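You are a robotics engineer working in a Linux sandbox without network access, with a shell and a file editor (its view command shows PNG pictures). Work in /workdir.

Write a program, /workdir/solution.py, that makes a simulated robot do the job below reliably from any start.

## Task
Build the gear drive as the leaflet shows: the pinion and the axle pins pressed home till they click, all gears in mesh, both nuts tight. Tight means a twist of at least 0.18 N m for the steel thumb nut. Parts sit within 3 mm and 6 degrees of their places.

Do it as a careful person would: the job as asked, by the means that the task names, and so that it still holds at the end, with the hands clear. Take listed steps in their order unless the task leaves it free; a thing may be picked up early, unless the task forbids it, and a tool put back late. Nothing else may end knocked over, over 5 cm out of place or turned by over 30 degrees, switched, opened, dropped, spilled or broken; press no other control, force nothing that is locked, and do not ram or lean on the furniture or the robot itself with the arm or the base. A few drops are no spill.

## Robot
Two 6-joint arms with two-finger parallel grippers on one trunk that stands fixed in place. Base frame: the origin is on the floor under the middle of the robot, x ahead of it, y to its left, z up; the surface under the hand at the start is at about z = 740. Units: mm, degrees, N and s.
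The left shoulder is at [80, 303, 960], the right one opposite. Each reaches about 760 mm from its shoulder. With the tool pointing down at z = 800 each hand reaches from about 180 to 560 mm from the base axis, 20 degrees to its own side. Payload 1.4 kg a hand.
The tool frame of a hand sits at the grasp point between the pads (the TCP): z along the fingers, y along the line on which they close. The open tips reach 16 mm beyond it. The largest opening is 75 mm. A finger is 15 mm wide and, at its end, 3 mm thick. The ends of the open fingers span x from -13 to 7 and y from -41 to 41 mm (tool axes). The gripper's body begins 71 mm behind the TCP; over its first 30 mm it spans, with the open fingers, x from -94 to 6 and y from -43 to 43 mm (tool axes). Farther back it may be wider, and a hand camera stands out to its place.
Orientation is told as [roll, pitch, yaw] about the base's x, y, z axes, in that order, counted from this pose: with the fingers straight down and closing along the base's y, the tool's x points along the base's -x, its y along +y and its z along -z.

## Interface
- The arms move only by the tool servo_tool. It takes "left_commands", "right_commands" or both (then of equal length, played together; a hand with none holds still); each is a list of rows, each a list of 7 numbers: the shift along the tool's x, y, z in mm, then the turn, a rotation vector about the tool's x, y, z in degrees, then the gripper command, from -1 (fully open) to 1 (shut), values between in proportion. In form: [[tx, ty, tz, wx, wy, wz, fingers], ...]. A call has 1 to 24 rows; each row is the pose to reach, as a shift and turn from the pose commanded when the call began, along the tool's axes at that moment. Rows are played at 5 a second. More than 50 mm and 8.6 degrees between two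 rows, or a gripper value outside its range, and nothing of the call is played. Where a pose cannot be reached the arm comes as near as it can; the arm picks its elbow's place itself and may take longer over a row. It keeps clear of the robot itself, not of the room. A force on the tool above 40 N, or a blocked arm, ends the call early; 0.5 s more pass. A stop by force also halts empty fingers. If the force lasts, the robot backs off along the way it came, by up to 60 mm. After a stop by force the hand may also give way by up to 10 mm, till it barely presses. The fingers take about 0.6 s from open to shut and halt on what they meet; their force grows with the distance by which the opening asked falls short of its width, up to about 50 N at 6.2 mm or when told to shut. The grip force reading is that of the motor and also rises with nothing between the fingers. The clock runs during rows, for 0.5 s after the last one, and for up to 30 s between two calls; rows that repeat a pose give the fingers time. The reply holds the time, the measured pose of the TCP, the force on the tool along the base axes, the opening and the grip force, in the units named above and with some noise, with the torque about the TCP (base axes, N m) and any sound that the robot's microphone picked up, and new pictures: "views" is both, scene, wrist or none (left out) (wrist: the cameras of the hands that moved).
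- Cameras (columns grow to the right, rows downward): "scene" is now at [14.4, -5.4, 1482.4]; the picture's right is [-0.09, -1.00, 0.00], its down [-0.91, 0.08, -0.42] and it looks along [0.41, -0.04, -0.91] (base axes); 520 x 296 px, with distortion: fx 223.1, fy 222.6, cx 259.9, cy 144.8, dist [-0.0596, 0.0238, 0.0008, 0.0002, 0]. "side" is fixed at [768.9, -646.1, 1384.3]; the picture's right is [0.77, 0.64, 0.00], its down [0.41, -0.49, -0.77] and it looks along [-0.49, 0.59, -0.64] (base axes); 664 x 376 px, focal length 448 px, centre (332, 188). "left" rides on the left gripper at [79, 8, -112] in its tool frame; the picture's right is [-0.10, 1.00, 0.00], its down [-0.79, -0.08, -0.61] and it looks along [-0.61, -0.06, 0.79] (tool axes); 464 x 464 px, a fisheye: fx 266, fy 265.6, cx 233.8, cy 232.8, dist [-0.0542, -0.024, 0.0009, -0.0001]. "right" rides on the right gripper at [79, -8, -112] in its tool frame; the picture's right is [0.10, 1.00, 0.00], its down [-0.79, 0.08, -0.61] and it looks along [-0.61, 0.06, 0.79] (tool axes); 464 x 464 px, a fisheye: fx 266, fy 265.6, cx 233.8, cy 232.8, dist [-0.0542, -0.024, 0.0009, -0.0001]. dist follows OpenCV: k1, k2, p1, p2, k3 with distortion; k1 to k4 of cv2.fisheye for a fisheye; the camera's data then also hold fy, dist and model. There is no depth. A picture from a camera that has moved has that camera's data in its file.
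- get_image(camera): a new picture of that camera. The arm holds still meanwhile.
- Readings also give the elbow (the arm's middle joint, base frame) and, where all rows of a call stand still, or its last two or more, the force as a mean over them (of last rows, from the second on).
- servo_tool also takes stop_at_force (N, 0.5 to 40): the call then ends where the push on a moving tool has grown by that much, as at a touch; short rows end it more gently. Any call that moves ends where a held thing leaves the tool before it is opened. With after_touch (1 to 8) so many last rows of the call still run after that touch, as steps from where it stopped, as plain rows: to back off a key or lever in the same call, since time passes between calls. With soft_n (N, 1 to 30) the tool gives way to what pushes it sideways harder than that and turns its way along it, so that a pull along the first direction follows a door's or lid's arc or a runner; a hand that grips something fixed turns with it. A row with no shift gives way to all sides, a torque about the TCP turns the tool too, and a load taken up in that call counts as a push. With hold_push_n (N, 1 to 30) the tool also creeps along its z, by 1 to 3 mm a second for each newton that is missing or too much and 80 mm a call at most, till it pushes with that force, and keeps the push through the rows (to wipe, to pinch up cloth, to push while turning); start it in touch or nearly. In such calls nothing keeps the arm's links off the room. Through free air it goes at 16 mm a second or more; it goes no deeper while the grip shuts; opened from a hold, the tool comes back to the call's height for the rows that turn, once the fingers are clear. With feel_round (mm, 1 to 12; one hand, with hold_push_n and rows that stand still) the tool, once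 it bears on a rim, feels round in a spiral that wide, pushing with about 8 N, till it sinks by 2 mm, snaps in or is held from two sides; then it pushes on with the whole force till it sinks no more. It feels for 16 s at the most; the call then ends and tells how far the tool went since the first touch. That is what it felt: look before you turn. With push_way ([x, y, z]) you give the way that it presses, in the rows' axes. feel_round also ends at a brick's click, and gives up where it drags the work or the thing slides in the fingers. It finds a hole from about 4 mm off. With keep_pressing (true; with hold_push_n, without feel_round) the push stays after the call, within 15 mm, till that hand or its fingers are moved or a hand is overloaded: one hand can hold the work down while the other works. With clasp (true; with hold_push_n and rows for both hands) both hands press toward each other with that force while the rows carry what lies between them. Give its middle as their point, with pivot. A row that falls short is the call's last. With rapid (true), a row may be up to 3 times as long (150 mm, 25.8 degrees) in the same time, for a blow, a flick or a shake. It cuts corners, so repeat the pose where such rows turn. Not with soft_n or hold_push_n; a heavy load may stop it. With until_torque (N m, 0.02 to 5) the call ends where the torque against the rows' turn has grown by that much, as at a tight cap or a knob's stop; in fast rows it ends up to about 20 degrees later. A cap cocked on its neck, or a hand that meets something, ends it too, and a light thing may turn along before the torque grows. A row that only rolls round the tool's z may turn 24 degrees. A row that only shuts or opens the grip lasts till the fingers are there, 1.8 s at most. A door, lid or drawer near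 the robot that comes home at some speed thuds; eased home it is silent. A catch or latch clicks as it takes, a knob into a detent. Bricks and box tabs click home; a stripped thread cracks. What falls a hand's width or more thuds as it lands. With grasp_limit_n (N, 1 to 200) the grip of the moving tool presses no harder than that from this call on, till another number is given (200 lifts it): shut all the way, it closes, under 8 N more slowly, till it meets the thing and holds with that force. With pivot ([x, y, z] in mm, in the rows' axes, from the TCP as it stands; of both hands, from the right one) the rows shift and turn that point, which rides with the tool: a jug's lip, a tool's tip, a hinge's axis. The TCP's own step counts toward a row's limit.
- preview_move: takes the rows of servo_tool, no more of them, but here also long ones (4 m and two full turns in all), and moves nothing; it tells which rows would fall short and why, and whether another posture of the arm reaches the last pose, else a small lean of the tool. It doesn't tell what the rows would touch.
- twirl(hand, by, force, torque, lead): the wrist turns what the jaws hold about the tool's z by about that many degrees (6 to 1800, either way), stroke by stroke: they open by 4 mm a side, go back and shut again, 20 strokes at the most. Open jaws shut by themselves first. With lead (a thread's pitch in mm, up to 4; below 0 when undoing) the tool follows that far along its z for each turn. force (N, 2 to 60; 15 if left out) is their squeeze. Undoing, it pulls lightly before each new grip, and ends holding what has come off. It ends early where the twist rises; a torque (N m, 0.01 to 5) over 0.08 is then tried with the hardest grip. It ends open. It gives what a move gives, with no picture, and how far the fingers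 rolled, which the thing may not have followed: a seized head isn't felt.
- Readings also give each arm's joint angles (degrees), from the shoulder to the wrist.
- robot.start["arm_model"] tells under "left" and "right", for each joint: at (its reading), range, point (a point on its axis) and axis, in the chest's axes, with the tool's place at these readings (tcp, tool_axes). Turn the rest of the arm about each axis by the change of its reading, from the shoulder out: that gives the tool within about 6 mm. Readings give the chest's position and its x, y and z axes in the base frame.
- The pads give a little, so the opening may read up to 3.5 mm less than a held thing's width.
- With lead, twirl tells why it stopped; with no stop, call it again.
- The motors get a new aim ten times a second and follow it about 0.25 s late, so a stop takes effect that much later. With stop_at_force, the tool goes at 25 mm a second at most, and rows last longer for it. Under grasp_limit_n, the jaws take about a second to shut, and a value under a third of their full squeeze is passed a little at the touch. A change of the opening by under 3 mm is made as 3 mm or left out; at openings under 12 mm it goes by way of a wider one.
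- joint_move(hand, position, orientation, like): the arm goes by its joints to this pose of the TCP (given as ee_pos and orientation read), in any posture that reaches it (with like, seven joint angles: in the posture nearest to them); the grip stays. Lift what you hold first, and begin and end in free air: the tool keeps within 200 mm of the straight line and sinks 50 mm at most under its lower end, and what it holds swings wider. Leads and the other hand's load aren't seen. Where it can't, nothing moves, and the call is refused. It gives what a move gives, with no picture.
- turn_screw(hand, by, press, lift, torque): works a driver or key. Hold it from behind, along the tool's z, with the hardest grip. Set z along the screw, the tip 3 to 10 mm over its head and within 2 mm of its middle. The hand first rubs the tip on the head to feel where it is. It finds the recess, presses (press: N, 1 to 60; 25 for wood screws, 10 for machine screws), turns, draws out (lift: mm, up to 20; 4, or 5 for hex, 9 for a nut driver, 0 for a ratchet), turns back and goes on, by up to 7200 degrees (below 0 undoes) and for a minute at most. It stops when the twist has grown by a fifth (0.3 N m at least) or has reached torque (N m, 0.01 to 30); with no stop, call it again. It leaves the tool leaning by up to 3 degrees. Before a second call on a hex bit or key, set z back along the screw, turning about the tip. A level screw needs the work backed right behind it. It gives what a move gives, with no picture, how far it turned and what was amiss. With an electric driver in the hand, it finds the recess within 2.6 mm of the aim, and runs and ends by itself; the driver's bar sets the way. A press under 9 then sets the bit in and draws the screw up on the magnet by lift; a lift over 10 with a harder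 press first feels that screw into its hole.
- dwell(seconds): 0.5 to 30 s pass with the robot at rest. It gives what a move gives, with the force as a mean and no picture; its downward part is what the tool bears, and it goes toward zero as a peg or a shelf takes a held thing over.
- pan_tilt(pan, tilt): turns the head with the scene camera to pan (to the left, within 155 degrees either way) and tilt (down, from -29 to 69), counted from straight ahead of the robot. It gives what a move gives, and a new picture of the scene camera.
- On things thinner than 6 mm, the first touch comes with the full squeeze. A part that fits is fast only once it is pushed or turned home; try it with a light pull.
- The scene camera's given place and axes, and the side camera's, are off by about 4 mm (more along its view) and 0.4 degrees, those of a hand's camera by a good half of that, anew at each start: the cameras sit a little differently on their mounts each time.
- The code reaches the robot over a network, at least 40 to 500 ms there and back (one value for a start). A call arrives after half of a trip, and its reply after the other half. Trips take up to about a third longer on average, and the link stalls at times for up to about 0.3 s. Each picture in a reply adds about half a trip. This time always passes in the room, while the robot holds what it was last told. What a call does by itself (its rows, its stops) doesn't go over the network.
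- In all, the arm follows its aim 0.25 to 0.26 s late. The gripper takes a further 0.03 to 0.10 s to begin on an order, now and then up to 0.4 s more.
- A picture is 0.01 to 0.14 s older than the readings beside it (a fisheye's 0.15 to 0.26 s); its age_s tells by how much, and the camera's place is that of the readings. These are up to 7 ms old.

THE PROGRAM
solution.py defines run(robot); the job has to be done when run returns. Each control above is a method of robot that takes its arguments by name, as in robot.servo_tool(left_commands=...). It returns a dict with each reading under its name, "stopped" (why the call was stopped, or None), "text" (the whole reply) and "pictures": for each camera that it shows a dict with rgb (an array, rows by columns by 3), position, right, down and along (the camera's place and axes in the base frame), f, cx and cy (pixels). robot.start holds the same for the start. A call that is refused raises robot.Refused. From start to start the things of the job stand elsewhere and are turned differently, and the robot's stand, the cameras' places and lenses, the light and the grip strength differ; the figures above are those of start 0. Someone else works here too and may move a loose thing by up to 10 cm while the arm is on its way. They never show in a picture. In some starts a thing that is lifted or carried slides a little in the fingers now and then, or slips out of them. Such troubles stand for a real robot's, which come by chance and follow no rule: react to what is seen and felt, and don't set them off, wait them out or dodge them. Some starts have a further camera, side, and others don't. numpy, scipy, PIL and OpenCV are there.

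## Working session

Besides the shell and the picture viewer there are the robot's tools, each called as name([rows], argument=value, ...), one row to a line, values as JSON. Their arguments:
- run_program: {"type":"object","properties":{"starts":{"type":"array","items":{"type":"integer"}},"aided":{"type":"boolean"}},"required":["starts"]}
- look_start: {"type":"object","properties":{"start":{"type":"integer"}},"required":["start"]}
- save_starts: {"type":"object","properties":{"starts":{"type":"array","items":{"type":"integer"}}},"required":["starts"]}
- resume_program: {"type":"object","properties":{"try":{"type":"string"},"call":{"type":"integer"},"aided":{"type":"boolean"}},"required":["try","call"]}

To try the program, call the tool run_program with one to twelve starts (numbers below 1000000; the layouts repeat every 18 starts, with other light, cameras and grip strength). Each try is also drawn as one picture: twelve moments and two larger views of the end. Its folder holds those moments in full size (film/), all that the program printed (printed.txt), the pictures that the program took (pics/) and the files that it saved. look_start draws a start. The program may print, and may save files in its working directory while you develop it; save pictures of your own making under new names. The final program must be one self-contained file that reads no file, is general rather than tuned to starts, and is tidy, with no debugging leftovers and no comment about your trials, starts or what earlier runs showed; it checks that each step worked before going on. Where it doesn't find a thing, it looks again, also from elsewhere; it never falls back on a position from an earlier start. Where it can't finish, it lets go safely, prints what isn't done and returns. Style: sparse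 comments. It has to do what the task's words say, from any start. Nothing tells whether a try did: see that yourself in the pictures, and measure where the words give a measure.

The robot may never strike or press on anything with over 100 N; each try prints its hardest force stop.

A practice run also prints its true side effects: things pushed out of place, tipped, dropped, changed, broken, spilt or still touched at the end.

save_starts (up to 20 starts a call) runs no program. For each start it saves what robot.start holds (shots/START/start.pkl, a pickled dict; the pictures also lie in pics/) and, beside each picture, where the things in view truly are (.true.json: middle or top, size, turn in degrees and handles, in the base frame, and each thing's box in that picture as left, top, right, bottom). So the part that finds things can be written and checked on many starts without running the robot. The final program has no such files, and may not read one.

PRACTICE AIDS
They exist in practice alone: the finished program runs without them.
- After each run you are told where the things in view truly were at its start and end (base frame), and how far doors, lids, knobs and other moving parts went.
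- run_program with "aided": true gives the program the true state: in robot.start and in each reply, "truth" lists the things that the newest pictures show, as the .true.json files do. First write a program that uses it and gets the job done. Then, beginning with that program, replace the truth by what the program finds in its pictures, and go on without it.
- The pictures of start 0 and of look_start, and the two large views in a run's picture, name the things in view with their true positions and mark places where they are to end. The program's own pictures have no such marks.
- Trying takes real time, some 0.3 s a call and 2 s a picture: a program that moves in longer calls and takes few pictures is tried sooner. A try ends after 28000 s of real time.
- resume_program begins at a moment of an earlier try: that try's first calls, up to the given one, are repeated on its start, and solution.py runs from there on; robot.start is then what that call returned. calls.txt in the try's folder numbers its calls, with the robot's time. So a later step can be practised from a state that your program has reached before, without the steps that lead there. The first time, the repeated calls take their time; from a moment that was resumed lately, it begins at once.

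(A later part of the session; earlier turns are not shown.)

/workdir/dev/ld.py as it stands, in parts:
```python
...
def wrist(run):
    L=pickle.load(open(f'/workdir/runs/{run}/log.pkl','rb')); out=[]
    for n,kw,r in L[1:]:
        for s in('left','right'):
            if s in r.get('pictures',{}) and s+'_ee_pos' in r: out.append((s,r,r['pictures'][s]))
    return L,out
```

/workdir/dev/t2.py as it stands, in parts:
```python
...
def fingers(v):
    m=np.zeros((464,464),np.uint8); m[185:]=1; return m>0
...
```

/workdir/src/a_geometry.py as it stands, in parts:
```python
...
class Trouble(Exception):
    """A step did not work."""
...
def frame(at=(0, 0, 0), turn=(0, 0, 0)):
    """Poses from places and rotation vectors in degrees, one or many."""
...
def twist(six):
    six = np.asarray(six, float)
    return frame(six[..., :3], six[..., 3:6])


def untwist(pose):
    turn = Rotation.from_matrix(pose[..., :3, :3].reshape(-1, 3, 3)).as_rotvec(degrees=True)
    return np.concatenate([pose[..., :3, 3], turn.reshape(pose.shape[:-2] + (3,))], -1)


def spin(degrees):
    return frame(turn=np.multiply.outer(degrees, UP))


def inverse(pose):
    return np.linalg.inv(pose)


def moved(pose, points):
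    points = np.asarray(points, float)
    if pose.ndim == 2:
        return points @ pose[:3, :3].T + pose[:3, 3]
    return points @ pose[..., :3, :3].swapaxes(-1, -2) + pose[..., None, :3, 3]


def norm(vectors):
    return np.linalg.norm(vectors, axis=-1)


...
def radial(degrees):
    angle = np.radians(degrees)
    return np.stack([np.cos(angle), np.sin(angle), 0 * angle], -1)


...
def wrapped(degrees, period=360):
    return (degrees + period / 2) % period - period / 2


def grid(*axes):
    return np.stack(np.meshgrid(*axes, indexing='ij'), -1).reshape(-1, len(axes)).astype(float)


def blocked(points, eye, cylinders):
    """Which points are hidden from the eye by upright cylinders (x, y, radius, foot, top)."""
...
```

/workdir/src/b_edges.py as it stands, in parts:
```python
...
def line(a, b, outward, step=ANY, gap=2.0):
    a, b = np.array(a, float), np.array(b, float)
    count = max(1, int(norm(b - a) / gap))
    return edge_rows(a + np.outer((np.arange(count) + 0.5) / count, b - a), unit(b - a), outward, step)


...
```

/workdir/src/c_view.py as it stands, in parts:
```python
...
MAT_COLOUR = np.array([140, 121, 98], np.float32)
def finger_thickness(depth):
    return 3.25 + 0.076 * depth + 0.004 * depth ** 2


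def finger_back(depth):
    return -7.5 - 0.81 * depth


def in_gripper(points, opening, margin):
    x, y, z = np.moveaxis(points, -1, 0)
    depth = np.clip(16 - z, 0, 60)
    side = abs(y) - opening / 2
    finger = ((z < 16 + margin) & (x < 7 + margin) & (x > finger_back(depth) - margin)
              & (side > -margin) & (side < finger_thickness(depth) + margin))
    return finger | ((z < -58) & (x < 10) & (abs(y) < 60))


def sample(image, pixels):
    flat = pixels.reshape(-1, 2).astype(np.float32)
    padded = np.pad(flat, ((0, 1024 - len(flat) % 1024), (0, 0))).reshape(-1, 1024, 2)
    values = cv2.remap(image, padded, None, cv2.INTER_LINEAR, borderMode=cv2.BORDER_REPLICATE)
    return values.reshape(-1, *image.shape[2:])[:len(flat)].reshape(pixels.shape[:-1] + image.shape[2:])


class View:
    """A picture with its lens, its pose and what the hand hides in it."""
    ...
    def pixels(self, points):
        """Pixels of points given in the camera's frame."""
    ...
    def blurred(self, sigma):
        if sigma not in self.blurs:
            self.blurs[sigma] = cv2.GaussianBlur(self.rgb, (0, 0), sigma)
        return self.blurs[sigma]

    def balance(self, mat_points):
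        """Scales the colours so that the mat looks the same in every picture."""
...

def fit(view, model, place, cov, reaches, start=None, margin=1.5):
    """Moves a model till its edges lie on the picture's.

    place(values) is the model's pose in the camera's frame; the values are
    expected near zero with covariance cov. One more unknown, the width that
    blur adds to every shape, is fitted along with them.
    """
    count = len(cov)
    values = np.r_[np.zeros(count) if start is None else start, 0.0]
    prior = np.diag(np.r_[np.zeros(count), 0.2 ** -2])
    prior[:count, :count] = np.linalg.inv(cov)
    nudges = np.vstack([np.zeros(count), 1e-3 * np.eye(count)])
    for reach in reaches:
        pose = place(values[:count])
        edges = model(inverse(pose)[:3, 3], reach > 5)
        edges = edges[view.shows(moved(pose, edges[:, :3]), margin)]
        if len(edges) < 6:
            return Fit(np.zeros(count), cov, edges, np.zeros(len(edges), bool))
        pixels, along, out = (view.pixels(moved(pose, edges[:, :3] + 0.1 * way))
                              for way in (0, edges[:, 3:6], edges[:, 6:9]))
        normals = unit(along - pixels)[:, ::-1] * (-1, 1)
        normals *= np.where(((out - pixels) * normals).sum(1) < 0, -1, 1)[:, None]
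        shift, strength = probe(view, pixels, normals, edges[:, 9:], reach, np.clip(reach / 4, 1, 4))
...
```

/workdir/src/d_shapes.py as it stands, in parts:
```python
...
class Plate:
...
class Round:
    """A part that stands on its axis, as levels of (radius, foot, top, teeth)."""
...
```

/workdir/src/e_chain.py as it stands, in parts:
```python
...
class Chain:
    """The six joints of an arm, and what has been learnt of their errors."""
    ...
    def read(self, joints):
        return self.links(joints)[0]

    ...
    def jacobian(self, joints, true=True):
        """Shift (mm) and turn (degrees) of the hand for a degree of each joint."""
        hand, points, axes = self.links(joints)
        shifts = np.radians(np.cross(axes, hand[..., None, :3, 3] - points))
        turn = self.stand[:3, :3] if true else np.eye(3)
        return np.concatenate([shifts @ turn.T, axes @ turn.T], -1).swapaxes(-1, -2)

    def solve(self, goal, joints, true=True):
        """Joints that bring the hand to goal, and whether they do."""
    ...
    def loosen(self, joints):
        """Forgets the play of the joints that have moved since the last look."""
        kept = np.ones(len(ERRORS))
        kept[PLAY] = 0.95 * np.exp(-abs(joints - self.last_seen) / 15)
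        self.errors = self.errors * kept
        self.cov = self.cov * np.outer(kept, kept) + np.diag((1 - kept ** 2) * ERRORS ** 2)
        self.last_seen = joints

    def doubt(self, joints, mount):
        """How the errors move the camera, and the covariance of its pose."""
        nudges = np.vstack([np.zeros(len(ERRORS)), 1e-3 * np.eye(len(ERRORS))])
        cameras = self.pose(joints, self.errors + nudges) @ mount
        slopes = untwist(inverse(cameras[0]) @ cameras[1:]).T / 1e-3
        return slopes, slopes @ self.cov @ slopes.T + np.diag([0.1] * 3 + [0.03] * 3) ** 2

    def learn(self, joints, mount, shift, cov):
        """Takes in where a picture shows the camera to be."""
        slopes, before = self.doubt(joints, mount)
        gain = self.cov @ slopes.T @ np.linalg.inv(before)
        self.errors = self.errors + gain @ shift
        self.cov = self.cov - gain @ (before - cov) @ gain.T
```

```bash
cd /workdir/src && python3 - <<'E'
s=open('c_view.py').read()
s=s.replace("return 3.25 + 0.076 * depth + 0.004 * depth ** 2","return np.interp(depth, (0, 27, 60), (2.9, 7.9, 22.1))")
s=s.replace("return -7.5 - 0.81 * depth","return -7.2 - 0.81 * depth")
s=s.replace('''def in_gripper(''','''def finger_edges(opening):
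    rows = []
    for s in (-1, 1):
        front = [(6.5, s * (opening / 2 + finger_thickness(d)), 16 - d) for d in (3, 27, 55)]
        back = [(finger_back(d), s * (opening / 2 + 0.06 + 0.034 * d), 16 - d) for d in (4, 55)]
        rows += [line(a, b, (0, s, 0), DARK) for a, b in zip(front, front[1:])]
        rows += [line(*back, (0, -s, 0), DARK, 3),
                 line((4, s * opening / 2, 16), (-5, s * opening / 2, 16), (0, -s, 0), DARK, 1.2),
                 line((6.5, s * (opening / 2 + 1), 16), (6.5, s * (opening / 2 + 2), 16), UP, DARK, 0.3)]
    return np.vstack(rows)


def in_gripper(''')
open('c_view.py','w').write(s)
E
cat > f_arm.py <<'E'


# ---------------------------------------------------------------- moving an arm

RUN_UP = np.array([0.7, 1.0, 1.0, 1.3, 1.3, 1.3])
STIFFNESS = np.radians([80, 80, 80, 15, 10, 10])


class Arm:
    """Moves a hand by its joints, allowing for their friction."""

    def __init__(self, robot, side):
        self.robot, self.side = robot, side
        self.chain = Chain(robot.start['arm_model'][side], np.array(robot.start['chest position']))
        self.take(robot.start)
        self.aim = self.joints
        self.grip = -1.0
        self.lags = np.array([[-0.3, -1.3, -0.63, -0.85, -0.73, -0.7], [0.3, 1.1, 0.63, 0.85, 0.73, 0.7]])
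        self.mount = inverse(self.chain.read(self.joints)) @ View(robot.start['pictures'][side]).pose
        self.mount_cov = np.diag([1.5, 1.5, 2.5, 0.2, 0.2, 0.2]) ** 2
        self.held = None

    @property
    def pose(self):
        return self.chain.pose(self.joints)

    def take(self, reply):
        def value(name):
            return np.array(reply[f'{self.side}_{name}'], float)

        turn = Rotation.from_euler('xyz', value('orientation'), degrees=True).as_rotvec(degrees=True)
        reading = frame(value('ee_pos'), turn) @ FINGERS_DOWN
        self.joints = self.chain.solve(reading, value('joint angles')[self.chain.turning], true=False)[0]
        self.opening = float(value('opening'))
        force = value('mean force' if f'{self.side}_mean force' in reply else 'ft_force')
        self.force = self.chain.stand[:3, :3] @ force
        self.torque = self.chain.stand[:3, :3] @ value('torque')
        self.reply = reply

    def jump(self, joints):
        """A move by the joints, after which the commanded pose is known again."""
        pose = self.chain.read(joints)
        like = np.zeros(7)
        like[self.chain.turning] = joints
        angles = Rotation.from_matrix((pose @ FINGERS_DOWN)[:3, :3]).as_euler('xyz', degrees=True)
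        self.take(self.robot.joint_move(hand=self.side, position=pose[:3, 3].tolist(),
                                        orientation=angles.tolist(), like=like.tolist()))
        self.aim = np.array(joints, float)

    def play(self, commands, opening=None, hold=2, look=False, **options):
        """Commands these joints, a row each; long steps are divided."""
        if opening is not None:
            self.grip = float(np.clip(1 - opening / 37.5, -1, 1))
        low, high = self.chain.limits.T
        path = [self.aim]
        for goal in np.clip(np.reshape(commands, (-1, 6)), low + 0.5, high - 0.5):
            step = untwist(inverse(self.chain.read(path[-1])) @ self.chain.read(goal))
            count = int(max(norm(step[:3]) / 42, norm(step[3:]) / 7.5, abs(goal - path[-1]).max() / 9)) + 1
            path += list(np.linspace(path[-1], goal, count + 1)[1:])
        path = path[1:] + [path[-1]] * hold
        for part in np.array_split(path, -(-len(path) // 24)):
            path = path[len(part):]
            rows = untwist(inverse(self.chain.read(self.aim)) @ self.chain.read(part))
            if look and not path:
                options['views'] = 'wrist'
            commands = {f'{self.side}_commands': np.c_[rows, np.full(len(rows), self.grip)].tolist()}
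            self.take(self.robot.servo_tool(**commands, **options))
            self.aim = part[-1]
            remarks = [key for key in self.reply if 'out of reach' in key]
            if self.reply['stopped'] or remarks:
                why = self.reply['stopped'] or remarks[0]
                self.jump(self.joints)
                raise Trouble(f'the {self.side} arm was stopped: {why}')

    def lag(self, ways):
        return np.where(ways > 0, self.lags[1], np.where(ways < 0, self.lags[0], self.lags.mean(0)))

    def follow(self, path, free=True, **options):
        """Leads each joint along the path by its lag; in free air, notes the lag at the end."""
        path = np.reshape(path, (-1, 6))
        steps = np.diff(np.vstack([self.joints, path]), axis=0)
        idle = abs(path - self.joints).max(0) < 0.2
        ways, commands = np.zeros(6), []
        for joints, step in zip(path, steps):
            ways = np.where(idle, 0, np.where(abs(step) > 0.01, np.sign(step), ways))
            commands.append(joints + self.lag(ways))
        before = self.joints
        self.play(commands, **options)
        if free:
            last = abs(steps[-3:].sum(0))
            for i in np.flatnonzero((last > 0.5) & (last < 4) & (abs(path - before).max(0) > 0.5)):
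                way = int(ways[i] > 0)
                self.lags[way, i] += 0.4 * np.clip(self.aim[i] - self.joints[i] - self.lags[way, i], -0.6, 0.6)

    def straight(self, start, goal, pace):
        """Joints along a straight line between two poses, slower toward its end."""
        shift = goal[:3, 3] - start[:3, 3]
        turn = untwist(goal @ inverse(start))[3:]
        length = max(norm(shift), 4 * norm(turn), 1)
        left = [0.0]
        while left[-1] < length:
            left.append(left[-1] + min(pace, 3 + 0.35 * left[-1]))
        shares = 1 - np.array(left[-2::-1]) / left[-1]
        poses = frame(turn=np.outer(shares, turn)) @ start
        poses[:, :3, 3] = start[:3, 3] + np.outer(shares, shift)
        path, solved = self.chain.solve(poses, self.joints)
        if not solved.all():
            raise Trouble(f'the {self.side} arm cannot follow a straight line there')
        return path

    def glide(self, goal, pace=12, **options):
        self.follow(self.straight(self.pose, goal, pace), **options)

    def rise(self, height, pace=12, **options):
        self.glide(frame(height * UP) @ self.pose, pace, **options)

    def sinking(self, joints):
        """How the joints turn while the hand sinks by a millimetre."""
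        return np.linalg.solve(self.chain.jacobian(joints), [0, 0, -1, 0, 0, 0])

    def run_up(self, joints):
        """A short path to these joints that loads them the way a descent will."""
        sink = self.sinking(joints)
        ways = np.where(abs(sink) > 0.01, np.sign(sink), np.where(joints >= self.joints, 1, -1))
        back = ways * np.maximum(RUN_UP, 8 * abs(sink))
        return joints - np.outer([1, 1, 0.66, 0.33, 0], back)

    def settle(self, goal, **options):
        joints, solved = self.chain.solve(goal, self.joints)
        if not solved:
            raise Trouble(f'the {self.side} arm does not reach there')
        self.follow(self.run_up(joints), **options)

    def view(self):
        """The hand camera's picture of the last call, or a new one."""
        if self.side not in self.reply.get('pictures', {}):
            self.play([], look=True)
        view = View(self.reply['pictures'][self.side])
        self.chain.loosen(self.joints)
        view.pose, view.mount, view.opening = self.pose @ self.mount, self.mount, self.opening
        if self.held:
            view.held = [(self.held.pose, self.held.shape.cylinders)]
        view.balance(MAT)
        return view

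    def fit_mount(self, view):
        """Finds the camera's place on the hand from the open fingers."""
        view.mount = None
        found = fit(view, lambda eye, coarse: finger_edges(self.opening),
                    lambda values: inverse(self.mount @ twist(values)), self.mount_cov, (8, 5, 3, 2, 2))
        if found.share > 0.5:
            self.mount, self.mount_cov = self.mount @ twist(found.values), found.cov
        view.pose, view.mount = self.pose @ self.mount, self.mount
        return found.share > 0.5
E
cat > g_room.py <<'E'


# ---------------------------------------------------------------- keeping clear

def box_points(low, high, gap):
    axes = [np.linspace(a, b, int(np.ceil((b - a) / gap)) + 1) for a, b in zip(low, high)]
    points = grid(*axes)
    return points[((points == low) | (points == high)).any(1)]


def hand_points(opening):
    """Points on the fingers, the gripper's body, the camera and the wrist."""
    points = [box_points((-94, -43, -101), (6, 43, -71), 15), box_points((64, -24, -136), (106, 24, -100), 14),
              box_points((-80, -36, -240), (-8, 36, -120), 36), box_points((0, -15, -165), (80, 15, -135), 30)]
    for depth in np.r_[0:40:5, 40:88:8]:
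        inner, outer = opening / 2, opening / 2 + finger_thickness(depth)
        ring = box_points((finger_back(depth), inner, 0), (7, outer, 0), 5 + depth / 12)
        ring = ring[(ring[:, 0] == 7) | (ring[:, 1] == inner) | (ring[:, 1] == outer)] + (16 - depth) * UP
        points += [ring, ring * (1, -1, 1)]
    return np.vstack(points)


def box_gap(points, low, high):
    outside = np.maximum(low - points, points - high)
    return norm(np.maximum(outside, 0)) + np.minimum(outside.max(-1), 0)


def cylinder_gap(points, cylinders):
    x, y, radius, foot, top = np.asarray(cylinders, float).T
    side = np.hypot(points[..., :1] - x, points[..., 1:2] - y) - radius
    end = np.maximum(foot - points[..., 2:], points[..., 2:] - top)
    return (np.hypot(np.maximum(side, 0), np.maximum(end, 0)) + np.minimum(np.maximum(side, end), 0)).min(-1)


def room_gap(points, stand):
    """Room between points and the plate, the leaflet and the robot's plinth."""
    x, y, z = np.moveaxis(points, -1, 0)
    leaflet = np.maximum(0.86 * (245 - y) + 0.51 * z, abs(x) - 215)
    in_robot = moved(inverse(stand), points)
    return np.minimum.reduce([box_gap(points, (-142, -57, -5), (142, 57, DECK)), leaflet - 10,
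                              box_gap(in_robot, (-80, -410, 780), (153, 410, 895)) - 10])
E
cat > h_find.py <<'E'


# ---------------------------------------------------------------- finding things

def find_plate(view, table):
    """The plate's pose in the robot's frame, from a picture of the head's camera."""
    pace = 4.0
    xs, ys = np.arange(60, 800, pace), np.arange(-500, 500, pace)
    points = moved(inverse(view.pose), grid(xs, ys, [table + DECK])).reshape(len(xs), len(ys), 3)
    top = sample(view.blurred(0.7), view.pixels(points))
    top /= np.median(top, (0, 1)) / MAT_COLOUR
    best = (0, None)
    for yaw in range(0, 360, 4):
        cells = grid(np.arange(-42, 43) * pace, np.arange(-42, 43) * pace, [0])
        x, y, _ = moved(spin(-yaw), cells).T
        model = np.where(((abs(x) < 130) & (abs(y) < 45))[:, None], (225, 195, 135), MAT_COLOUR)
        grey = (abs(np.hypot(x - RING, y) - 28) < 3.5) & (x < RING + 20)
        model[grey | (np.hypot(x[:, None] - SOCKETS, y[:, None]).min(1) < 9)] = 120
        mask = ((abs(x) < 160) & (abs(y) < 80)).reshape(85, 85)
        model = (model.reshape(85, 85, 3) - model[mask.ravel()].mean(0)) * mask[..., None]
        match = cv2.matchTemplate(top, model.astype(np.float32), cv2.TM_CCORR)
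        inside = mask.astype(np.float32)
        sums = np.dstack([cv2.matchTemplate(top[..., k], inside, cv2.TM_CCORR) for k in range(3)])
        spread = cv2.matchTemplate((top ** 2).sum(2), inside, cv2.TM_CCORR) - (sums ** 2).sum(2) / mask.sum()
        _, score, _, (j, i) = cv2.minMaxLoc(match / np.sqrt(np.maximum(spread, 1e5) * (model ** 2).sum()))
        if score > best[0]:
            best = (score, frame((xs[i + 42], ys[j + 42], table), yaw * UP))
    score, rough = best
    if score < 0.55:
        return None
    found = fit(view, Plate().edges, lambda values: inverse(view.pose) @ rough @ twist(values),
                np.diag([8, 8, 15, 0.05, 0.05, 3]) ** 2, (4, 3, 2, 2))
    return rough @ twist(found.values) if found.share > 0.4 else None
E
cd /workdir && cat > dev/lib.py <<'E'
import glob,pickle,time,json,sys
for f in sorted(glob.glob('/workdir/src/[a-z]_*.py')): exec(compile(open(f).read(),f,'exec'))
np.set_printoptions(suppress=True,precision=2,linewidth=170)
def tile(ims,cols,out='/workdir/v/a.png'):
    h=max(i.shape[0] for i in ims); w=max(i.shape[1] for i in ims)
    ims=[np.pad(i,((0,h-i.shape[0]),(0,w-i.shape[1]),(0,0))) for i in ims]
    while len(ims)%cols: ims.append(np.zeros_like(ims[0]))
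    cv2.imwrite(out,np.vstack([np.hstack(ims[i:i+cols]) for i in range(0,len(ims),cols)]))
def overlay(rgb,sets,size=310,text='',box=None,flip=True,gamma=.8):
    """sets: list of (pixels, bgr)"""
    if box is None:
        P=np.vstack([p for p,c in sets]); lo,hi=P.min(0),P.max(0); c=(lo+hi)/2; h=max((hi-lo).max()/2+10,22)
    else: c,h=np.array(box[:2],float),box[2]
    k=size/(2*h)*(-1 if flip else 1); A=np.array([[k,0,size/2-k*c[0]],[0,k,size/2-k*c[1]]])
    im=cv2.warpAffine((255*(np.clip(rgb,0,255)/255.)**gamma).astype(np.uint8)[:,:,::-1].copy(),A,(size,size),flags=cv2.INTER_CUBIC)
    for p,col in sets:
        for u,v in p*k+A[:,2]:
            if abs(u)<3000 and abs(v)<3000: cv2.circle(im,(int(round(u*8)),int(round(v*8))),6,col,-1,cv2.LINE_AA,3)
    cv2.putText(im,text,(3,14),0,.45,(255,255,0),1,cv2.LINE_AA); return im
def truth(s):
    T={}
    for f in glob.glob(f'/workdir/shots/{s%18}/pics/*.true.json'):
        for t in json.load(open(f))['things']: T[(t['name'],tuple(t['centre']))]=t
    return list(T.values())
def plate_of(s):
    b=[t for t in truth(s) if 'bar' in t['name']][0]['centre']; return frame((b[0]+120,b[1],749),(0,0,-90))
E
python3 - <<'E'
exec(open('/workdir/dev/lib.py').read())
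for s in range(18):
    st=pickle.load(open(f'shots/{s}/start.pkl','rb')); t=time.time(); P=find_plate(View(st['pictures']['scene']),745)
    print(s,None if P is None else untwist(inverse(plate_of(s))@P),round(time.time()-t,1))
print(len(hand_points(30)))
E
```

```text
0 [-1.52  2.04 -1.52 -0.   -0.    0.2 ] 1.2
1 None 0.8
2 None 0.8
3 None 0.9
4 [ 2.33  1.46 -0.76 -0.   -0.    1.28] 1.2
5 None 1.1
6 None 1.0
7 [-2.21  4.95  2.66 -0.   -0.    0.36] 0.8
8 [-3.91  5.65  0.73 -0.   -0.    0.57] 1.0
9 None 0.8
10 [-4.21  7.38 -0.57 -0.   -0.    0.55] 0.9
11 None 0.9
12 [ 2.05  2.21 -2.14 -0.    0.    0.01] 1.0
13 [ 0.58  4.5   5.49 -0.   -0.    0.51] 1.2
14 [-2.55 10.83  1.15 -0.    0.    0.98] 0.8
15 None 0.9
16 [ 4.56 10.34 -2.3  -0.    0.    1.31] 1.0
17 [-1.02  8.35 -3.37 -0.   -0.    0.28] 0.9
656
```

```bash
cd /workdir/src && python3 - <<'E'
s=open('c_view.py').read()
s=s.replace("def fit(view, model, place, cov, reaches, start=None, margin=1.5):","def fit(view, model, place, cov, start=None, reach=None, margin=1.5):")
s=s.replace("""    for reach in reaches:
        pose = place(values[:count])
""","""    if reach is None:
        pose = place(values[:count])
        points = model(inverse(pose)[:3, 3], True)[:, :3]
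        tried = view.pixels(moved(place(values[:count] + np.vstack([nudges[0], np.linalg.cholesky(cov).T])), points))
        reach = np.clip(2 * np.median(norm(norm(tried[1:] - tried[0]).T)), 3, 35)
    for reach in [*np.geomspace(reach, 2, 2 + int(2.2 * np.log(reach / 2))), 2]:
        pose = place(values[:count])
""")
open('c_view.py','w').write(s)
s=open('f_arm.py').read()
s=s.replace("self.mount_cov, (8, 5, 3, 2, 2))","self.mount_cov, reach=8)")
open('f_arm.py','w').write(s)
s=open('h_find.py').read()
s=s.replace("** 2, (4, 3, 2, 2))","** 2, reach=4)")
open('h_find.py','w').write(s)
E
cat > i_bench.py <<'E'


# ---------------------------------------------------------------- the workplace

def hand_pose(at, yaw, tilt):
    """The hand with its camera behind it, looking toward yaw, and its fingers swung ahead by tilt."""
    return frame(at) @ spin(yaw) @ frame(turn=np.multiply.outer(tilt, (0, -1, 0))) @ FINGERS_DOWN


@dataclass(eq=False)
class Thing:
    shape: object
    pose: np.ndarray
    fitted: bool = False

    def gap(self, points):
        return cylinder_gap(moved(inverse(self.pose), points.reshape(-1, 3)), self.shape.cylinders).reshape(points.shape[:-1])


class Bench:
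    """Both arms and what is known of the things before them."""

    def __init__(self, robot):
        self.robot = robot
        self.arms = [Arm(robot, 'left'), Arm(robot, 'right')]
        self.plate = Thing(Plate(), np.eye(4), True)
        self.things = []
        self.random = np.random.default_rng(0)

    @staticmethod
    def home(arm):
        return np.array([35 if arm.side == 'left' else -35, -8, 104, 76, 90, 0.0])

    def gap(self, arm, poses, opening, without=(), load=None):
        """The least room round the hand in each of these poses, the mat aside."""
        points = hand_points(opening)
        if load:
            points = np.vstack([points, moved(load.pose, surface(load.shape))])
        points = moved(np.reshape(poses, (-1, 4, 4)), points)
        gaps = room_gap(points, arm.chain.stand)
        for thing in [self.plate] + self.things:
            if thing not in without:
                near = (norm(points - thing.pose[:3, 3]) < extent(thing.shape) + 25)
                gaps[near] = np.minimum(gaps[near], thing.gap(points[near]))
        return np.minimum(gaps.min(1), 25)

    def lowest(self, arm, poses, opening=None):
        points = hand_points(arm.opening if opening is None else opening)
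        if arm.held:
            points = np.vstack([points, moved(arm.held.pose, surface(arm.held.shape))])
        return moved(poses, points)[..., 2].min(-1)

    def way_up(self, arm, joints, floor):
        """Joints that lift the hand and its load above floor, straight up as far as that goes."""
        path, pose = [joints], arm.chain.pose(joints)
        heights = np.arange(20, floor - self.lowest(arm, pose) + 20, 20)
        if len(heights):
            for higher, solved in zip(*arm.chain.solve(frame(np.outer(heights, UP)) @ pose, joints)):
                if not (solved and higher[2] > 28):
                    break
                path.append(higher)
        while self.lowest(arm, arm.chain.pose(path[-1])) < floor - 1 and len(path) < 30:
            path.append(np.minimum(path[-1] + (0, -3, 0, 3, 0, 0), arm.chain.limits[:, 1] - 3))
        return path

    def travel(self, arm, goal, settle=False, **options):
        """Moves to these joints over everything that stands in the way."""
        ending = arm.run_up(goal) if settle else [goal]
        opening = max(arm.opening, options.get('opening') or 0)
        for floor in (0, 60, 115, 160, 210):
            up, down = self.way_up(arm, arm.joints, floor), self.way_up(arm, ending[0], floor)
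            count = int(abs(down[-1] - up[-1]).max() / 1.5) + 2
            across = arm.chain.pose(np.linspace(up[-1], down[-1], count))
            if min(self.gap(arm, across, opening, load=arm.held).min(), self.lowest(arm, across).min()) > 16:
                break
        else:
            raise Trouble(f'there is no free way for the {arm.side} arm')
        shares = (1 - np.cos(np.linspace(0, np.pi, count // 4 + 2)[1:, None])) / 2
        arm.follow(up[1:] + list(up[-1] + shares * (down[-1] - up[-1])) + down[-2::-1] + list(ending[1:]),
                   free=settle, **options)

    def park(self, arm):
        if abs(arm.joints - self.home(arm)).max() > 5:
            self.travel(arm, self.home(arm), hold=0)
            arm.jump(self.home(arm))

    def use(self, arm):
        for other in self.arms:
            if other is not arm:
                self.park(other)

    def unhidden(self, thing, edges, eye):
        """The edges of a thing that no other thing hides."""
        for other in [self.plate] + self.things:
            if other is not thing:
                to_other = inverse(other.pose) @ thing.pose
                wider = np.array(other.shape.cylinders, float) + (0, 0, 1, 0, 0.5)
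                edges = edges[~blocked(moved(to_other, edges[:, :3]), moved(to_other, eye), wider)]
        return edges

    def sight_plate(self, arm, view):
        """Corrects the arm's model by where the picture shows the plate."""
        cov = arm.chain.doubt(arm.joints, arm.mount)[1]
        vague = np.trace(cov[:3, :3]) > 30
        for attempt in range(8 if vague else 1):
            start = self.random.multivariate_normal(np.zeros(6), cov) if attempt else None
            found = fit(view, lambda eye, coarse: self.unhidden(self.plate, Plate().edges(eye, coarse), eye),
                        lambda values: inverse(view.pose @ twist(values)), cov, start)
            if found.share > 0.65 and found.hits.sum() > (120 if vague else 40):
                arm.chain.learn(arm.joints, arm.mount, found.values, found.cov)
                view.pose = arm.pose @ arm.mount
                return True
        return False

    def viewpoints(self, arm, spots, tilts, height):
        """Joints from which the hand's camera sees one of these spots."""
        options = grid(range(len(spots)), np.arange(0, 360, 20), tilts)
        poses = hand_pose((0, 0, height), options[:, 1], options[:, 2])
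        eyes, ways = moved(poses, arm.mount[None, :3, 3])[:, 0], poses[:, :3, :3] @ (-0.26, 0, 0.97)
        seen = eyes - ways * eyes[:, 2:] / ways[:, 2:]
        poses[:, :2, 3] = np.array(spots, float)[options[:, 0].astype(int), :2] - seen[:, :2]
        joints, good = arm.chain.reach(poses)
        good[good] = (self.gap(arm, poses[good], 75) > 20) & (self.lowest(arm, poses[good], 75) > height - 45)
        return joints[good], options[good]

    def find_stand(self):
        for arm in self.arms:
            arm.jump(self.home(arm))
        for pan, tilt in ((0, 60), (15, 55), (-15, 55), (0, 45), (0, 68)):
            plate = find_plate(View(self.robot.pan_tilt(pan=pan, tilt=tilt)['pictures']['scene']), 745)
            if plate is not None:
                for arm in self.arms:
                    arm.chain.stand = inverse(plate)
                return
        raise Trouble('the base plate is not to be seen')

    def calibrate(self, arm):
        """Looks at the plate from the postures in which the arm's model is least sure."""
        self.use(arm)
        seen = 0
        for attempt in range(12):
            if seen < 2:
                joints, options = self.viewpoints(arm, [(0, 0)], (10, 25), 170)
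                order = np.argsort(abs(wrapped(options[:, 1] - 90)) + abs(joints[:, 5]) / 2 + options[:, 2])
                goal = joints[order[attempt % len(order)]]
            else:
                joints, _ = self.viewpoints(arm, [(-50, 0), (50, 0)], (-15, 0, 20, 40), 135)
                goal = max(joints, key=lambda q: np.linalg.slogdet(arm.chain.doubt(q, arm.mount)[1])[1])
            self.travel(arm, goal, look=True, opening=75)
            view = arm.view()
            if attempt < 3:
                arm.fit_mount(view)
            seen += self.sight_plate(arm, view)
            if seen == 8:
                return
        if seen < 4:
            raise Trouble(f'the {arm.side} camera does not find the plate')
E
cat >> g_room.py <<'E'


def extent(shape):
    x, y, radius, _, top = np.asarray(shape.cylinders, float).T
    return np.hypot(np.hypot(x, y) + radius, top).max()


def surface(shape):
    return np.vstack([(x, y, z) + radius * radial(np.arange(0, 360, 30))
                      for x, y, radius, foot, top in shape.cylinders for z in (foot, top)])
E
cd /workdir && cat > dev/wrap.py <<'E'


# ---- dev wrapper
import pickle, time, traceback
np.set_printoptions(suppress=True, precision=2, linewidth=190)
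CALLS, VIEWS, FITS = [], [], []
class Spy:
    def __init__(s, robot): s.robot = robot; s.start = robot.start; s.Refused = robot.Refused; s.n = 0; s.t = 0
    def __getattr__(s, name):
        if name.startswith('__') or name == 'robot': raise AttributeError(name)
        def f(**kw):
            r = getattr(s.robot, name)(**kw); s.n += 1; s.t = r.get('time_s', s.t)
            CALLS.append((s.n, name, kw, {k: v for k, v in r.items() if k not in ('pictures', 'text')}))
            for k, v in r.items():
                if k not in s.start and 'mean force' not in k and 'joints allow' not in k and k != 'truth': print(f'   [{s.n}] {k}: {v}')
            return r
        return f
    def __getstate__(s): return {'n': s.n, 't': s.t}
    def __setstate__(s, d): s.__dict__.update(d)
_view = Arm.view
def view_(arm):
    v = _view(arm); v.n = len(VIEWS)
    VIEWS.append(dict(side=arm.side, joints=arm.joints.copy(), aim=arm.aim.copy(), opening=arm.opening, pic=arm.reply['pictures'][arm.side], prior=v.pose.copy(), view=v, call=arm.robot.n, cov=arm.chain.doubt(arm.joints, arm.mount)[1], truth=arm.reply.get('truth')))
    return v
Arm.view = view_
_fit = fit
def fit(view, model, place, cov, *a, **kw):
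    import sys
    f = _fit(view, model, place, cov, *a, **kw); M = place(f.values); who = sys._getframe(1)
    name = getattr(getattr(who.f_locals.get('thing'), 'shape', None), 'name', '')
    FITS.append(dict(n=getattr(view, 'n', -1), who=who.f_code.co_name, name=name, px=view.pixels(moved(M, f.edges[:, :3])), hits=f.hits, M=M, values=f.values, cov=f.cov, prior=cov))
    print(f'     fit v{FITS[-1]["n"]} {who.f_code.co_name} {name} {f.hits.sum()}/{len(f.hits)} {f.values} sd {np.sqrt(np.diag(f.cov))}')
    return f
def dump(bench=None):
    for d in VIEWS:
        v = d.pop('view', None)
        if v is not None: d.update(pose=v.pose, mount=v.mount, held=v.held, gain=v.rgb.mean((0, 1)) / d['pic']['rgb'].mean((0, 1)))
    arms = {a.side: dict(a.chain.__dict__, mount=a.mount, lags=a.lags) for a in bench.arms} if bench else None
    pickle.dump(dict(calls=CALLS, views=VIEWS, fits=FITS, arms=arms), open('log.pkl', 'wb'))
E
cat > dev/x1.py <<'E'
def run(robot):
    robot = Spy(robot); b = Bench(robot)
    try:
        b.find_stand(); P = inverse(b.arms[0].chain.stand); print('plate', untwist(P))
        blanket = Round('all', ANY, 0, [(600, 0, 70, 0)]); b.things = [Thing(blanket, np.eye(4))]
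        b.unhidden = lambda t, e, eye: e
        for arm in b.arms:
            b.calibrate(arm); print(arm.side, robot.t, arm.chain.errors)
            s = -1 if arm.side == 'left' else 1
            for spot in [(s*90, -110), (s*300, -100), (s*300, 110), (s*90, 130)]:
                joints, options = b.viewpoints(arm, [spot], (-20, -10, 0, 10, 20, 30, 40), 200)
                i = np.argmin(abs(joints[:, 5]) / 3 + abs(options[:, 2])); print(spot, options[i], joints[i])
                b.travel(arm, joints[i], look=True); b.sight_plate(arm, arm.view())
            for k in range(8):
                joints, options = b.viewpoints(arm, [(-90, 0), (0, 0), (90, 0)], (0, 15, 30, 40), 120)
                b.travel(arm, joints[b.random.integers(len(joints))], look=True); b.sight_plate(arm, arm.view())
            print(arm.side, robot.t, arm.chain.errors)
        b.park(arm)
    finally: dump(b)
E
cat > dev/build.sh <<'E'
#!/bin/bash
cd /workdir; cat src/[a-z]_*.py > solution.py; for f in "$@"; do cat dev/$f.py >> solution.py; done; python3 -c "import ast;ast.parse(open('solution.py').read())"
E
chmod +x dev/build.sh; dev/build.sh wrap x1
```

```text
(no output)
```

run_program(starts=[1])

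```text
start 1: the program ran to its end; ended at 230 s after 61 calls; force stops 0; side effects: none; picture: runs/009_start1/film.png
truly, at the start (base frame, mm): red gear motor middle [647.0, -79.0, 767.0], turned -163.0 degrees; yellow spacer middle [566.0, 335.0, 755.0], turned 145.0 degrees; yellow gear middle [525.0, 278.0, 765.0], turned -90.0 degrees; orange spacer middle [328.0, 133.0, 759.0], turned 78.0 degrees; orange gear middle [374.0, 362.0, 761.0], turned 59.0 degrees; blue spacer middle [399.0, 263.0, 763.0], turned 95.0 degrees; blue gear middle [618.0, 284.0, 757.0], turned -5.0 degrees; black sleeve middle [598.0, 73.0, 779.0], turned 131.0 degrees; black sleeve middle [467.0, 276.0, 779.0], turned -106.0 degrees; bridge bar middle [370.0, -10.0, 764.0], turned -90.0 degrees; white pinion middle [489.0, -354.0, 758.0], turned -33.0 degrees; axle pin middle [490.0, -210.0, 783.0], turned -90.0 degrees; axle pin middle [490.0, -260.0, 783.0], turned -90.0 degrees; axle pin middle [490.0, -310.0, 783.0], turned -90.0 degrees; steel thumb nut middle [645.0, -226.0, 755.0], turned 63.0 degrees; steel thumb nut middle [420.0, -339.0, 755.0], turned -21.0 degrees
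truly, at the end (base frame, mm): red gear motor middle [647.0, -79.0, 767.0], turned -163.0 degrees; yellow spacer middle [566.0, 335.0, 755.0], turned 145.0 degrees; yellow gear middle [525.0, 278.0, 765.0], turned -90.0 degrees; orange spacer middle [328.0, 133.0, 759.0], turned 78.0 degrees; orange gear middle [374.0, 362.0, 761.0], turned 59.0 degrees; blue spacer middle [399.0, 263.0, 763.0], turned 95.0 degrees; blue gear middle [618.0, 284.0, 757.0], turned -5.0 degrees; black sleeve middle [598.0, 73.0, 779.0], turned 131.0 degrees; black sleeve middle [467.0, 276.0, 779.0], turned -106.0 degrees; bridge bar middle [370.0, -10.0, 764.0], turned -90.0 degrees; white pinion middle [489.0, -354.0, 758.0], turned -33.0 degrees; axle pin middle [490.0, -210.0, 783.0], turned -90.0 degrees; axle pin middle [490.0, -260.0, 783.0], turned -90.0 degrees; axle pin middle [490.0, -310.0, 783.0], turned -90.0 degrees; steel thumb nut middle [645.0, -226.0, 755.0], turned 63.0 degrees; steel thumb nut middle [420.0, -339.0, 755.0], turned -21.0 degrees
sd [0.76 1.16 0.67 0.3  0.16 0.09]
     fit v23 sight_plate  391/417 [-2.78  0.27  1.74  0.27  0.5   0.5 ] sd [0.8  0.82 0.55 0.13 0.11 0.23]
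     fit v24 sight_plate  391/396 [ 0.34  0.36  0.45 -0.08  0.02  0.01] sd [1.   0.79 0.37 0.19 0.2  0.16]
     fit v25 sight_plate  407/445 [-0.67  0.21 -0.39  0.13 -0.06 -0.01] sd [0.73 0.7  0.44 0.13 0.13 0.08]
     fit v26 sight_plate  457/482 [-0.6  -1.39 -0.34 -0.17  0.08 -0.25] sd [0.85 0.62 0.34 0.13 0.18 0.1 ]
     fit v27 sight_plate  412/443 [-0.39  0.29  0.02 -0.07 -0.24  0.17] sd [0.55 0.65 0.4  0.12 0.1  0.09]
right 155.6 [ 4.99 -2.56 -0.96 -0.08 -0.12  0.51  0.57  0.01  0.29 -2.33  2.39  4.17 -0.   -0.   -0.    0.33  0.12 -0.   -0.77  0.39  1.39  0.    0.12  0.   -0.03 -0.03 -0.   -0.01  0.03  0.11]
(90, -110) [  0. 120.   0.] [31.75 35.04 65.7  81.09 87.53 -1.91]
     fit v28 sight_plate  408/431 [-0.16  0.5   0.26 -0.37 -0.04  0.01] sd [0.62 0.76 0.52 0.12 0.1  0.09]
(300, -100) [ 0. 80.  0.] [-1.81 23.43 83.49 75.3  87.47  4.53]
     fit v29 sight_plate  399/425 [ 0.83 -0.92 -0.6   0.25  0.33  0.02] sd [0.71 0.81 0.73 0.15 0.11 0.08]
(300, 110) [ 0. 80. 20.] [ 1.26 35.97 64.14 61.86 91.8   7.12]
     fit v30 sight_plate  120/124 [ 0.33  0.28 -0.19 -0.04  0.04  0.05] sd [0.6  0.55 0.82 0.13 0.11 0.11]
(90, 130) [  0. 100.  30.] [23.71 27.19 80.25 44.9  94.87  8.41]
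     fit v31 sight_plate  462/475 [ 0.55 -0.5   0.07  0.05  0.06  0.02] sd [0.41 0.45 0.41 0.1  0.08 0.07]
     fit v32 sight_plate  321/334 [-0.66 -1.35 -2.58  0.17 -0.31  0.13] sd [0.36 0.38 0.28 0.09 0.07 0.12]
     fit v33 sight_plate  411/430 [ 0.98  0.33  0.66 -0.05  0.25  0.04] sd [0.41 0.47 0.43 0.08 0.08 0.1 ]
     fit v34 sight_plate  365/411 [ 0.2  -0.25  0.65 -0.15  0.05  0.13] sd [0.41 0.5  0.33 0.11 0.09 0.09]
     fit v35 sight_plate  361/395 [ 0.36  0.4   0.42 -0.08  0.07  0.04] sd [0.39 0.5  0.47 0.09 0.07 0.12]
     fit v36 sight_plate  385/434 [ 0.77  0.22  0.8  -0.07  0.26  0.05] sd [0.31 0.33 0.3  0.08 0.06 0.1 ]
     fit v37 sight_plate  374/383 [-1.12 -0.42  1.16  0.01 -0.24 -0.14] sd [0.36 0.41 0.27 0.1  0.08 0.07]
     fit v38 sight_plate  336/372 [-1.14  0.57 -0.17  0.04 -0.15 -0.25] sd [0.4  0.48 0.4  0.09 0.08 0.11]
     fit v39 sight_plate  426/448 [-0.07 -0.11  0.37  0.02 -0.02 -0.03] sd [0.34 0.37 0.3  0.08 0.07 0.06]
right 224.8 [ 3.34  0.34 -3.06  0.28 -0.01  0.52  0.53 -0.71 -0.09 -1.86  2.26  4.12 -0.    0.05  0.08  0.61  0.25 -0.   -1.09  0.32  0.18 -0.03  0.13  0.   -0.01  0.05 -0.02 -0.02  0.02 -0.02]
```

```bash
cd /workdir && ls runs src && cut -c1-200 runs/009_start1/printed.txt | head -50; tail -5 runs/009_start1/calls.txt | cut -c1-200
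```

```text
runs:
002_start7
003_start0
004_start0
005_start0
006_start0
007_start0
008_start0
009_start1

src:
a_geometry.py
b_edges.py
c_view.py
d_shapes.py
e_chain.py
f_arm.py
g_room.py
h_find.py
i_bench.py
     fit v-1 find_plate  384/480 [ 0.48  0.62  1.01  0.   -0.    2.43] sd [0.48 2.22 3.45 0.05 0.05 0.3 ]
plate [496.6  -12.5  746.01  -0.    -0.   -89.57]
     fit v0 fit_mount  101/116 [-0.18 -1.13  2.28 -0.03 -0.01 -0.02] sd [0.49 0.45 0.53 0.18 0.18 0.13]
     fit v0 sight_plate  453/476 [1.4  1.15 9.6  1.63 2.   1.42] sd [1.23 1.1  0.54 0.23 0.22 0.1 ]
     fit v1 fit_mount  107/116 [-0.02 -0.17  0.07 -0.06  0.    0.  ] sd [0.48 0.38 0.37 0.17 0.18 0.1 ]
     fit v1 sight_plate  446/479 [-2.24 -1.04  0.39  0.42 -0.03 -0.2 ] sd [0.9  1.02 0.48 0.2  0.15 0.12]
     fit v2 fit_mount  83/116 [-0.01 -0.02 -0.   -0.02  0.    0.  ] sd [0.47 0.35 0.32 0.16 0.17 0.09]
     fit v2 sight_plate  423/429 [-3.17 -2.8  -1.99 -0.15 -0.02  0.28] sd [1.36 0.98 0.61 0.24 0.28 0.13]
     fit v3 sight_plate  401/438 [ 3.74 -0.03 -1.72 -0.36  0.04  0.01] sd [0.78 0.81 0.61 0.13 0.1  0.21]
     fit v4 sight_plate  403/442 [ 0.83 -0.63  1.27  0.29  0.    0.09] sd [0.79 0.71 0.54 0.15 0.14 0.08]
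     fit v5 sight_plate  382/414 [ 0.78  1.4   0.14 -0.07  0.02  0.14] sd [0.61 0.61 0.54 0.09 0.08 0.18]
     fit v6 sight_plate  401/445 [-0.2  -0.76 -0.37  0.14 -0.07 -0.01] sd [0.64 0.64 0.47 0.13 0.11 0.07]
     fit v7 sight_plate  421/429 [-0.24 -0.44 -0.37 -0.06 -0.2   0.1 ] sd [0.88 0.69 0.47 0.17 0.18 0.09]
left 50.6 [ 4.07 10.18  0.4  -0.12  0.23 -0.4  -0.17  0.76 -0.21  1.63  1.21  0.89 -0.   -0.04  0.09  0.38  0.07  0.   -0.28 -1.    2.32 -0.16 -0.2  -0.    0.05 -0.01 -0.04 -0.06  0.01 -0.05]
(-90, -110) [ 0. 60.  0.] [35.07 34.71 65.85 77.2  88.48  4.95]
     fit v8 sight_plate  372/395 [ 0.47  0.26 -0.12 -0.07  0.08 -0.17] sd [0.68 0.86 0.61 0.13 0.11 0.1 ]
(-300, -100) [ 0. 80.  0.] [ 3.42 19.51 88.54 69.8  88.46 -6.96]
     fit v9 sight_plate  373/422 [-0.95  0.73 -0.64 -0.36 -0.14 -0.1 ] sd [0.76 0.84 0.82 0.15 0.11 0.11]
(-300, 110) [ 0. 80. 20.] [ -0.57  31.27  71.58  55.24  85.34 -10.22]
     fit v10 sight_plate  347/390 [-0.5   0.12 -0.5   0.06 -0.08 -0.02] sd [0.59 0.59 0.88 0.13 0.1  0.11]
(-90, 130) [ 0. 60. 20.] [20.35 52.41 35.25 70.02 85.63 -9.31]
     fit v11 sight_plate  469/484 [ 0.78  0.13 -0.84 -0.04  0.11 -0.01] sd [0.43 0.49 0.55 0.11 0.07 0.09]
     fit v12 sight_plate  369/409 [ 1.43 -1.68 -1.21  0.16  0.38 -0.07] sd [0.32 0.38 0.26 0.09 0.07 0.1 ]
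     fit v13 sight_plate  405/448 [-0.35 -0.09 -0.01  0.01 -0.1   0.  ] sd [0.41 0.43 0.31 0.09 0.08 0.07]
     fit v14 sight_plate  406/448 [ 0.23  0.84  0.63 -0.19  0.02  0.11] sd [0.32 0.38 0.28 0.07 0.06 0.1 ]
     fit v15 sight_plate  350/403 [ 0.57 -0.04 -0.03  0.04  0.07  0.1 ] sd [0.38 0.45 0.32 0.11 0.09 0.06]
     fit v16 sight_plate  369/383 [-0.14 -0.85 -1.15 -0.03 -0.23  0.1 ] sd [0.36 0.43 0.31 0.11 0.09 0.07]
     fit v17 sight_plate  380/415 [ 0.05 -0.21 -0.3   0.14 -0.02 -0.03] sd [0.38 0.45 0.42 0.08 0.06 0.11]
     fit v18 sight_plate  404/441 [ 0.26  0.58 -0.48 -0.22  0.02  0.07] sd [0.37 0.4  0.35 0.08 0.07 0.1 ]
     fit v19 sight_plate  410/462 [ 0.12  0.16  0.16  0.06  0.1  -0.06] sd [0.39 0.42 0.35 0.08 0.07 0.1 ]
left 99.0 [ 6.81 13.33 -5.05  0.12  0.2  -0.28 -0.27 -0.39  0.01  2.44  1.16  0.78 -0.    0.03  0.02  0.56  0.5   0.   -0.45 -0.34 -0.4   0.02 -0.25 -0.    0.   -0.05 -0.06 -0.04 -0.    0.08]
     fit v20 fit_mount  107/116 [ 0.8  -0.35  6.73 -0.07  0.05  0.03] sd [0.47 0.43 0.47 0.17 0.18 0.12]
     fit v20 sight_plate  442/466 [ 6.5  -3.07  5.02 -2.47 -2.92  2.1 ] sd [1.26 1.12 0.55 0.23 0.22 0.11]
     fit v21 fit_mount  111/116 [-0.03 -0.17  0.16 -0.05  0.02  0.02] sd [0.46 0.36 0.34 0.15 0.17 0.1 ]
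     fit v21 sight_plate  448/468 [ 1.34  0.59  0.49  0.55 -0.24 -0.07] sd [0.85 1.04 0.47 0.21 0.15 0.12]
     fit v22 fit_mount  79/116 [-0.01 -0.05  0.04 -0.02  0.   -0.  ] sd [0.44 0.33 0.3  0.14 0.17 0.09]
     fit v22 sight_plate  469/476 [ 3.71 -0.29  6.25 -0.12 -0.26 -0.05] sd [0.76 1.16 0.67 0.3  0.16 0.09]
     fit v23 sight_plate  391/417 [-2.78  0.27  1.74  0.27  0.5   0.5 ] sd [0.8  0.82 0.55 0.13 0.11 0.23]
     fit v24 sight_plate  391/396 [ 0.34  0.36  0.45 -0.08  0.02  0.01] sd [1.   0.79 0.37 0.19 0.2  0.16]
     fit v25 sight_plate  407/445 [-0.67  0.21 -0.39  0.13 -0.06 -0.01] sd [0.73 0.7  0.44 0.13 0.13 0.08]
     fit v26 sight_plate  457/482 [-0.6  -1.39 -0.34 -0.17  0.08 -0.25] sd [0.85 0.62 0.34 0.13 0.18 0.1 ]
     fit v27 sight_plate  412/443 [-0.39  0.29  0.02 -0.07 -0.24  0.17] sd [0.55 0.65 0.4  0.12 0.1  0.09]
right 155.6 [ 4.99 -2.56 -0.96 -0.08 -0.12  0.51  0.57  0.01  0.29 -2.33  2.39  4.17 -0.   -0.   -0.    0.33  0.12 -0.   -0.77  0.39  1.39  0.    0.12  0.   -0.03 -0.03 -0.   -0.01  0.03  0.11]
(90, -110) [  0. 120.   0.] [31.75 35.04 65.7  81.09 87.53 -1.91]
     fit v28 sight_plate  408/431 [-0.16  0.5   0.26 -0.37 -0.04  0.01] sd [0.62 0.76 0.52 0.12 0.1  0.09]
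(300, -100) [ 0. 80.  0.] [-1.81 23.43 83.49 75.3  87.47  4.53]
     fit v29 sight_plate  399/425 [ 0.83 -0.92 -0.6   0.25  0.33  0.02] sd [0.71 0.81 0.73 0.15 0.11 0.08]
(300, 110) [ 0. 80. 20.] [ 1.26 35.97 64.14 61.86 91.8   7.12]
     fit v30 sight_plate  120/124 [ 0.33  0.28 -0.19 -0.04  0.04  0.05] sd [0.6  0.55 0.82 0.13 0.11 0.11]
(90, 130) [  0. 100.  30.] [23.71 27.19 80.25 44.9  94.87  8.41]
57 217.7 s servo_tool
58 221.4 s servo_tool
59 224.8 s servo_tool
60 229.1 s servo_tool
61 230.1 s joint_move
```

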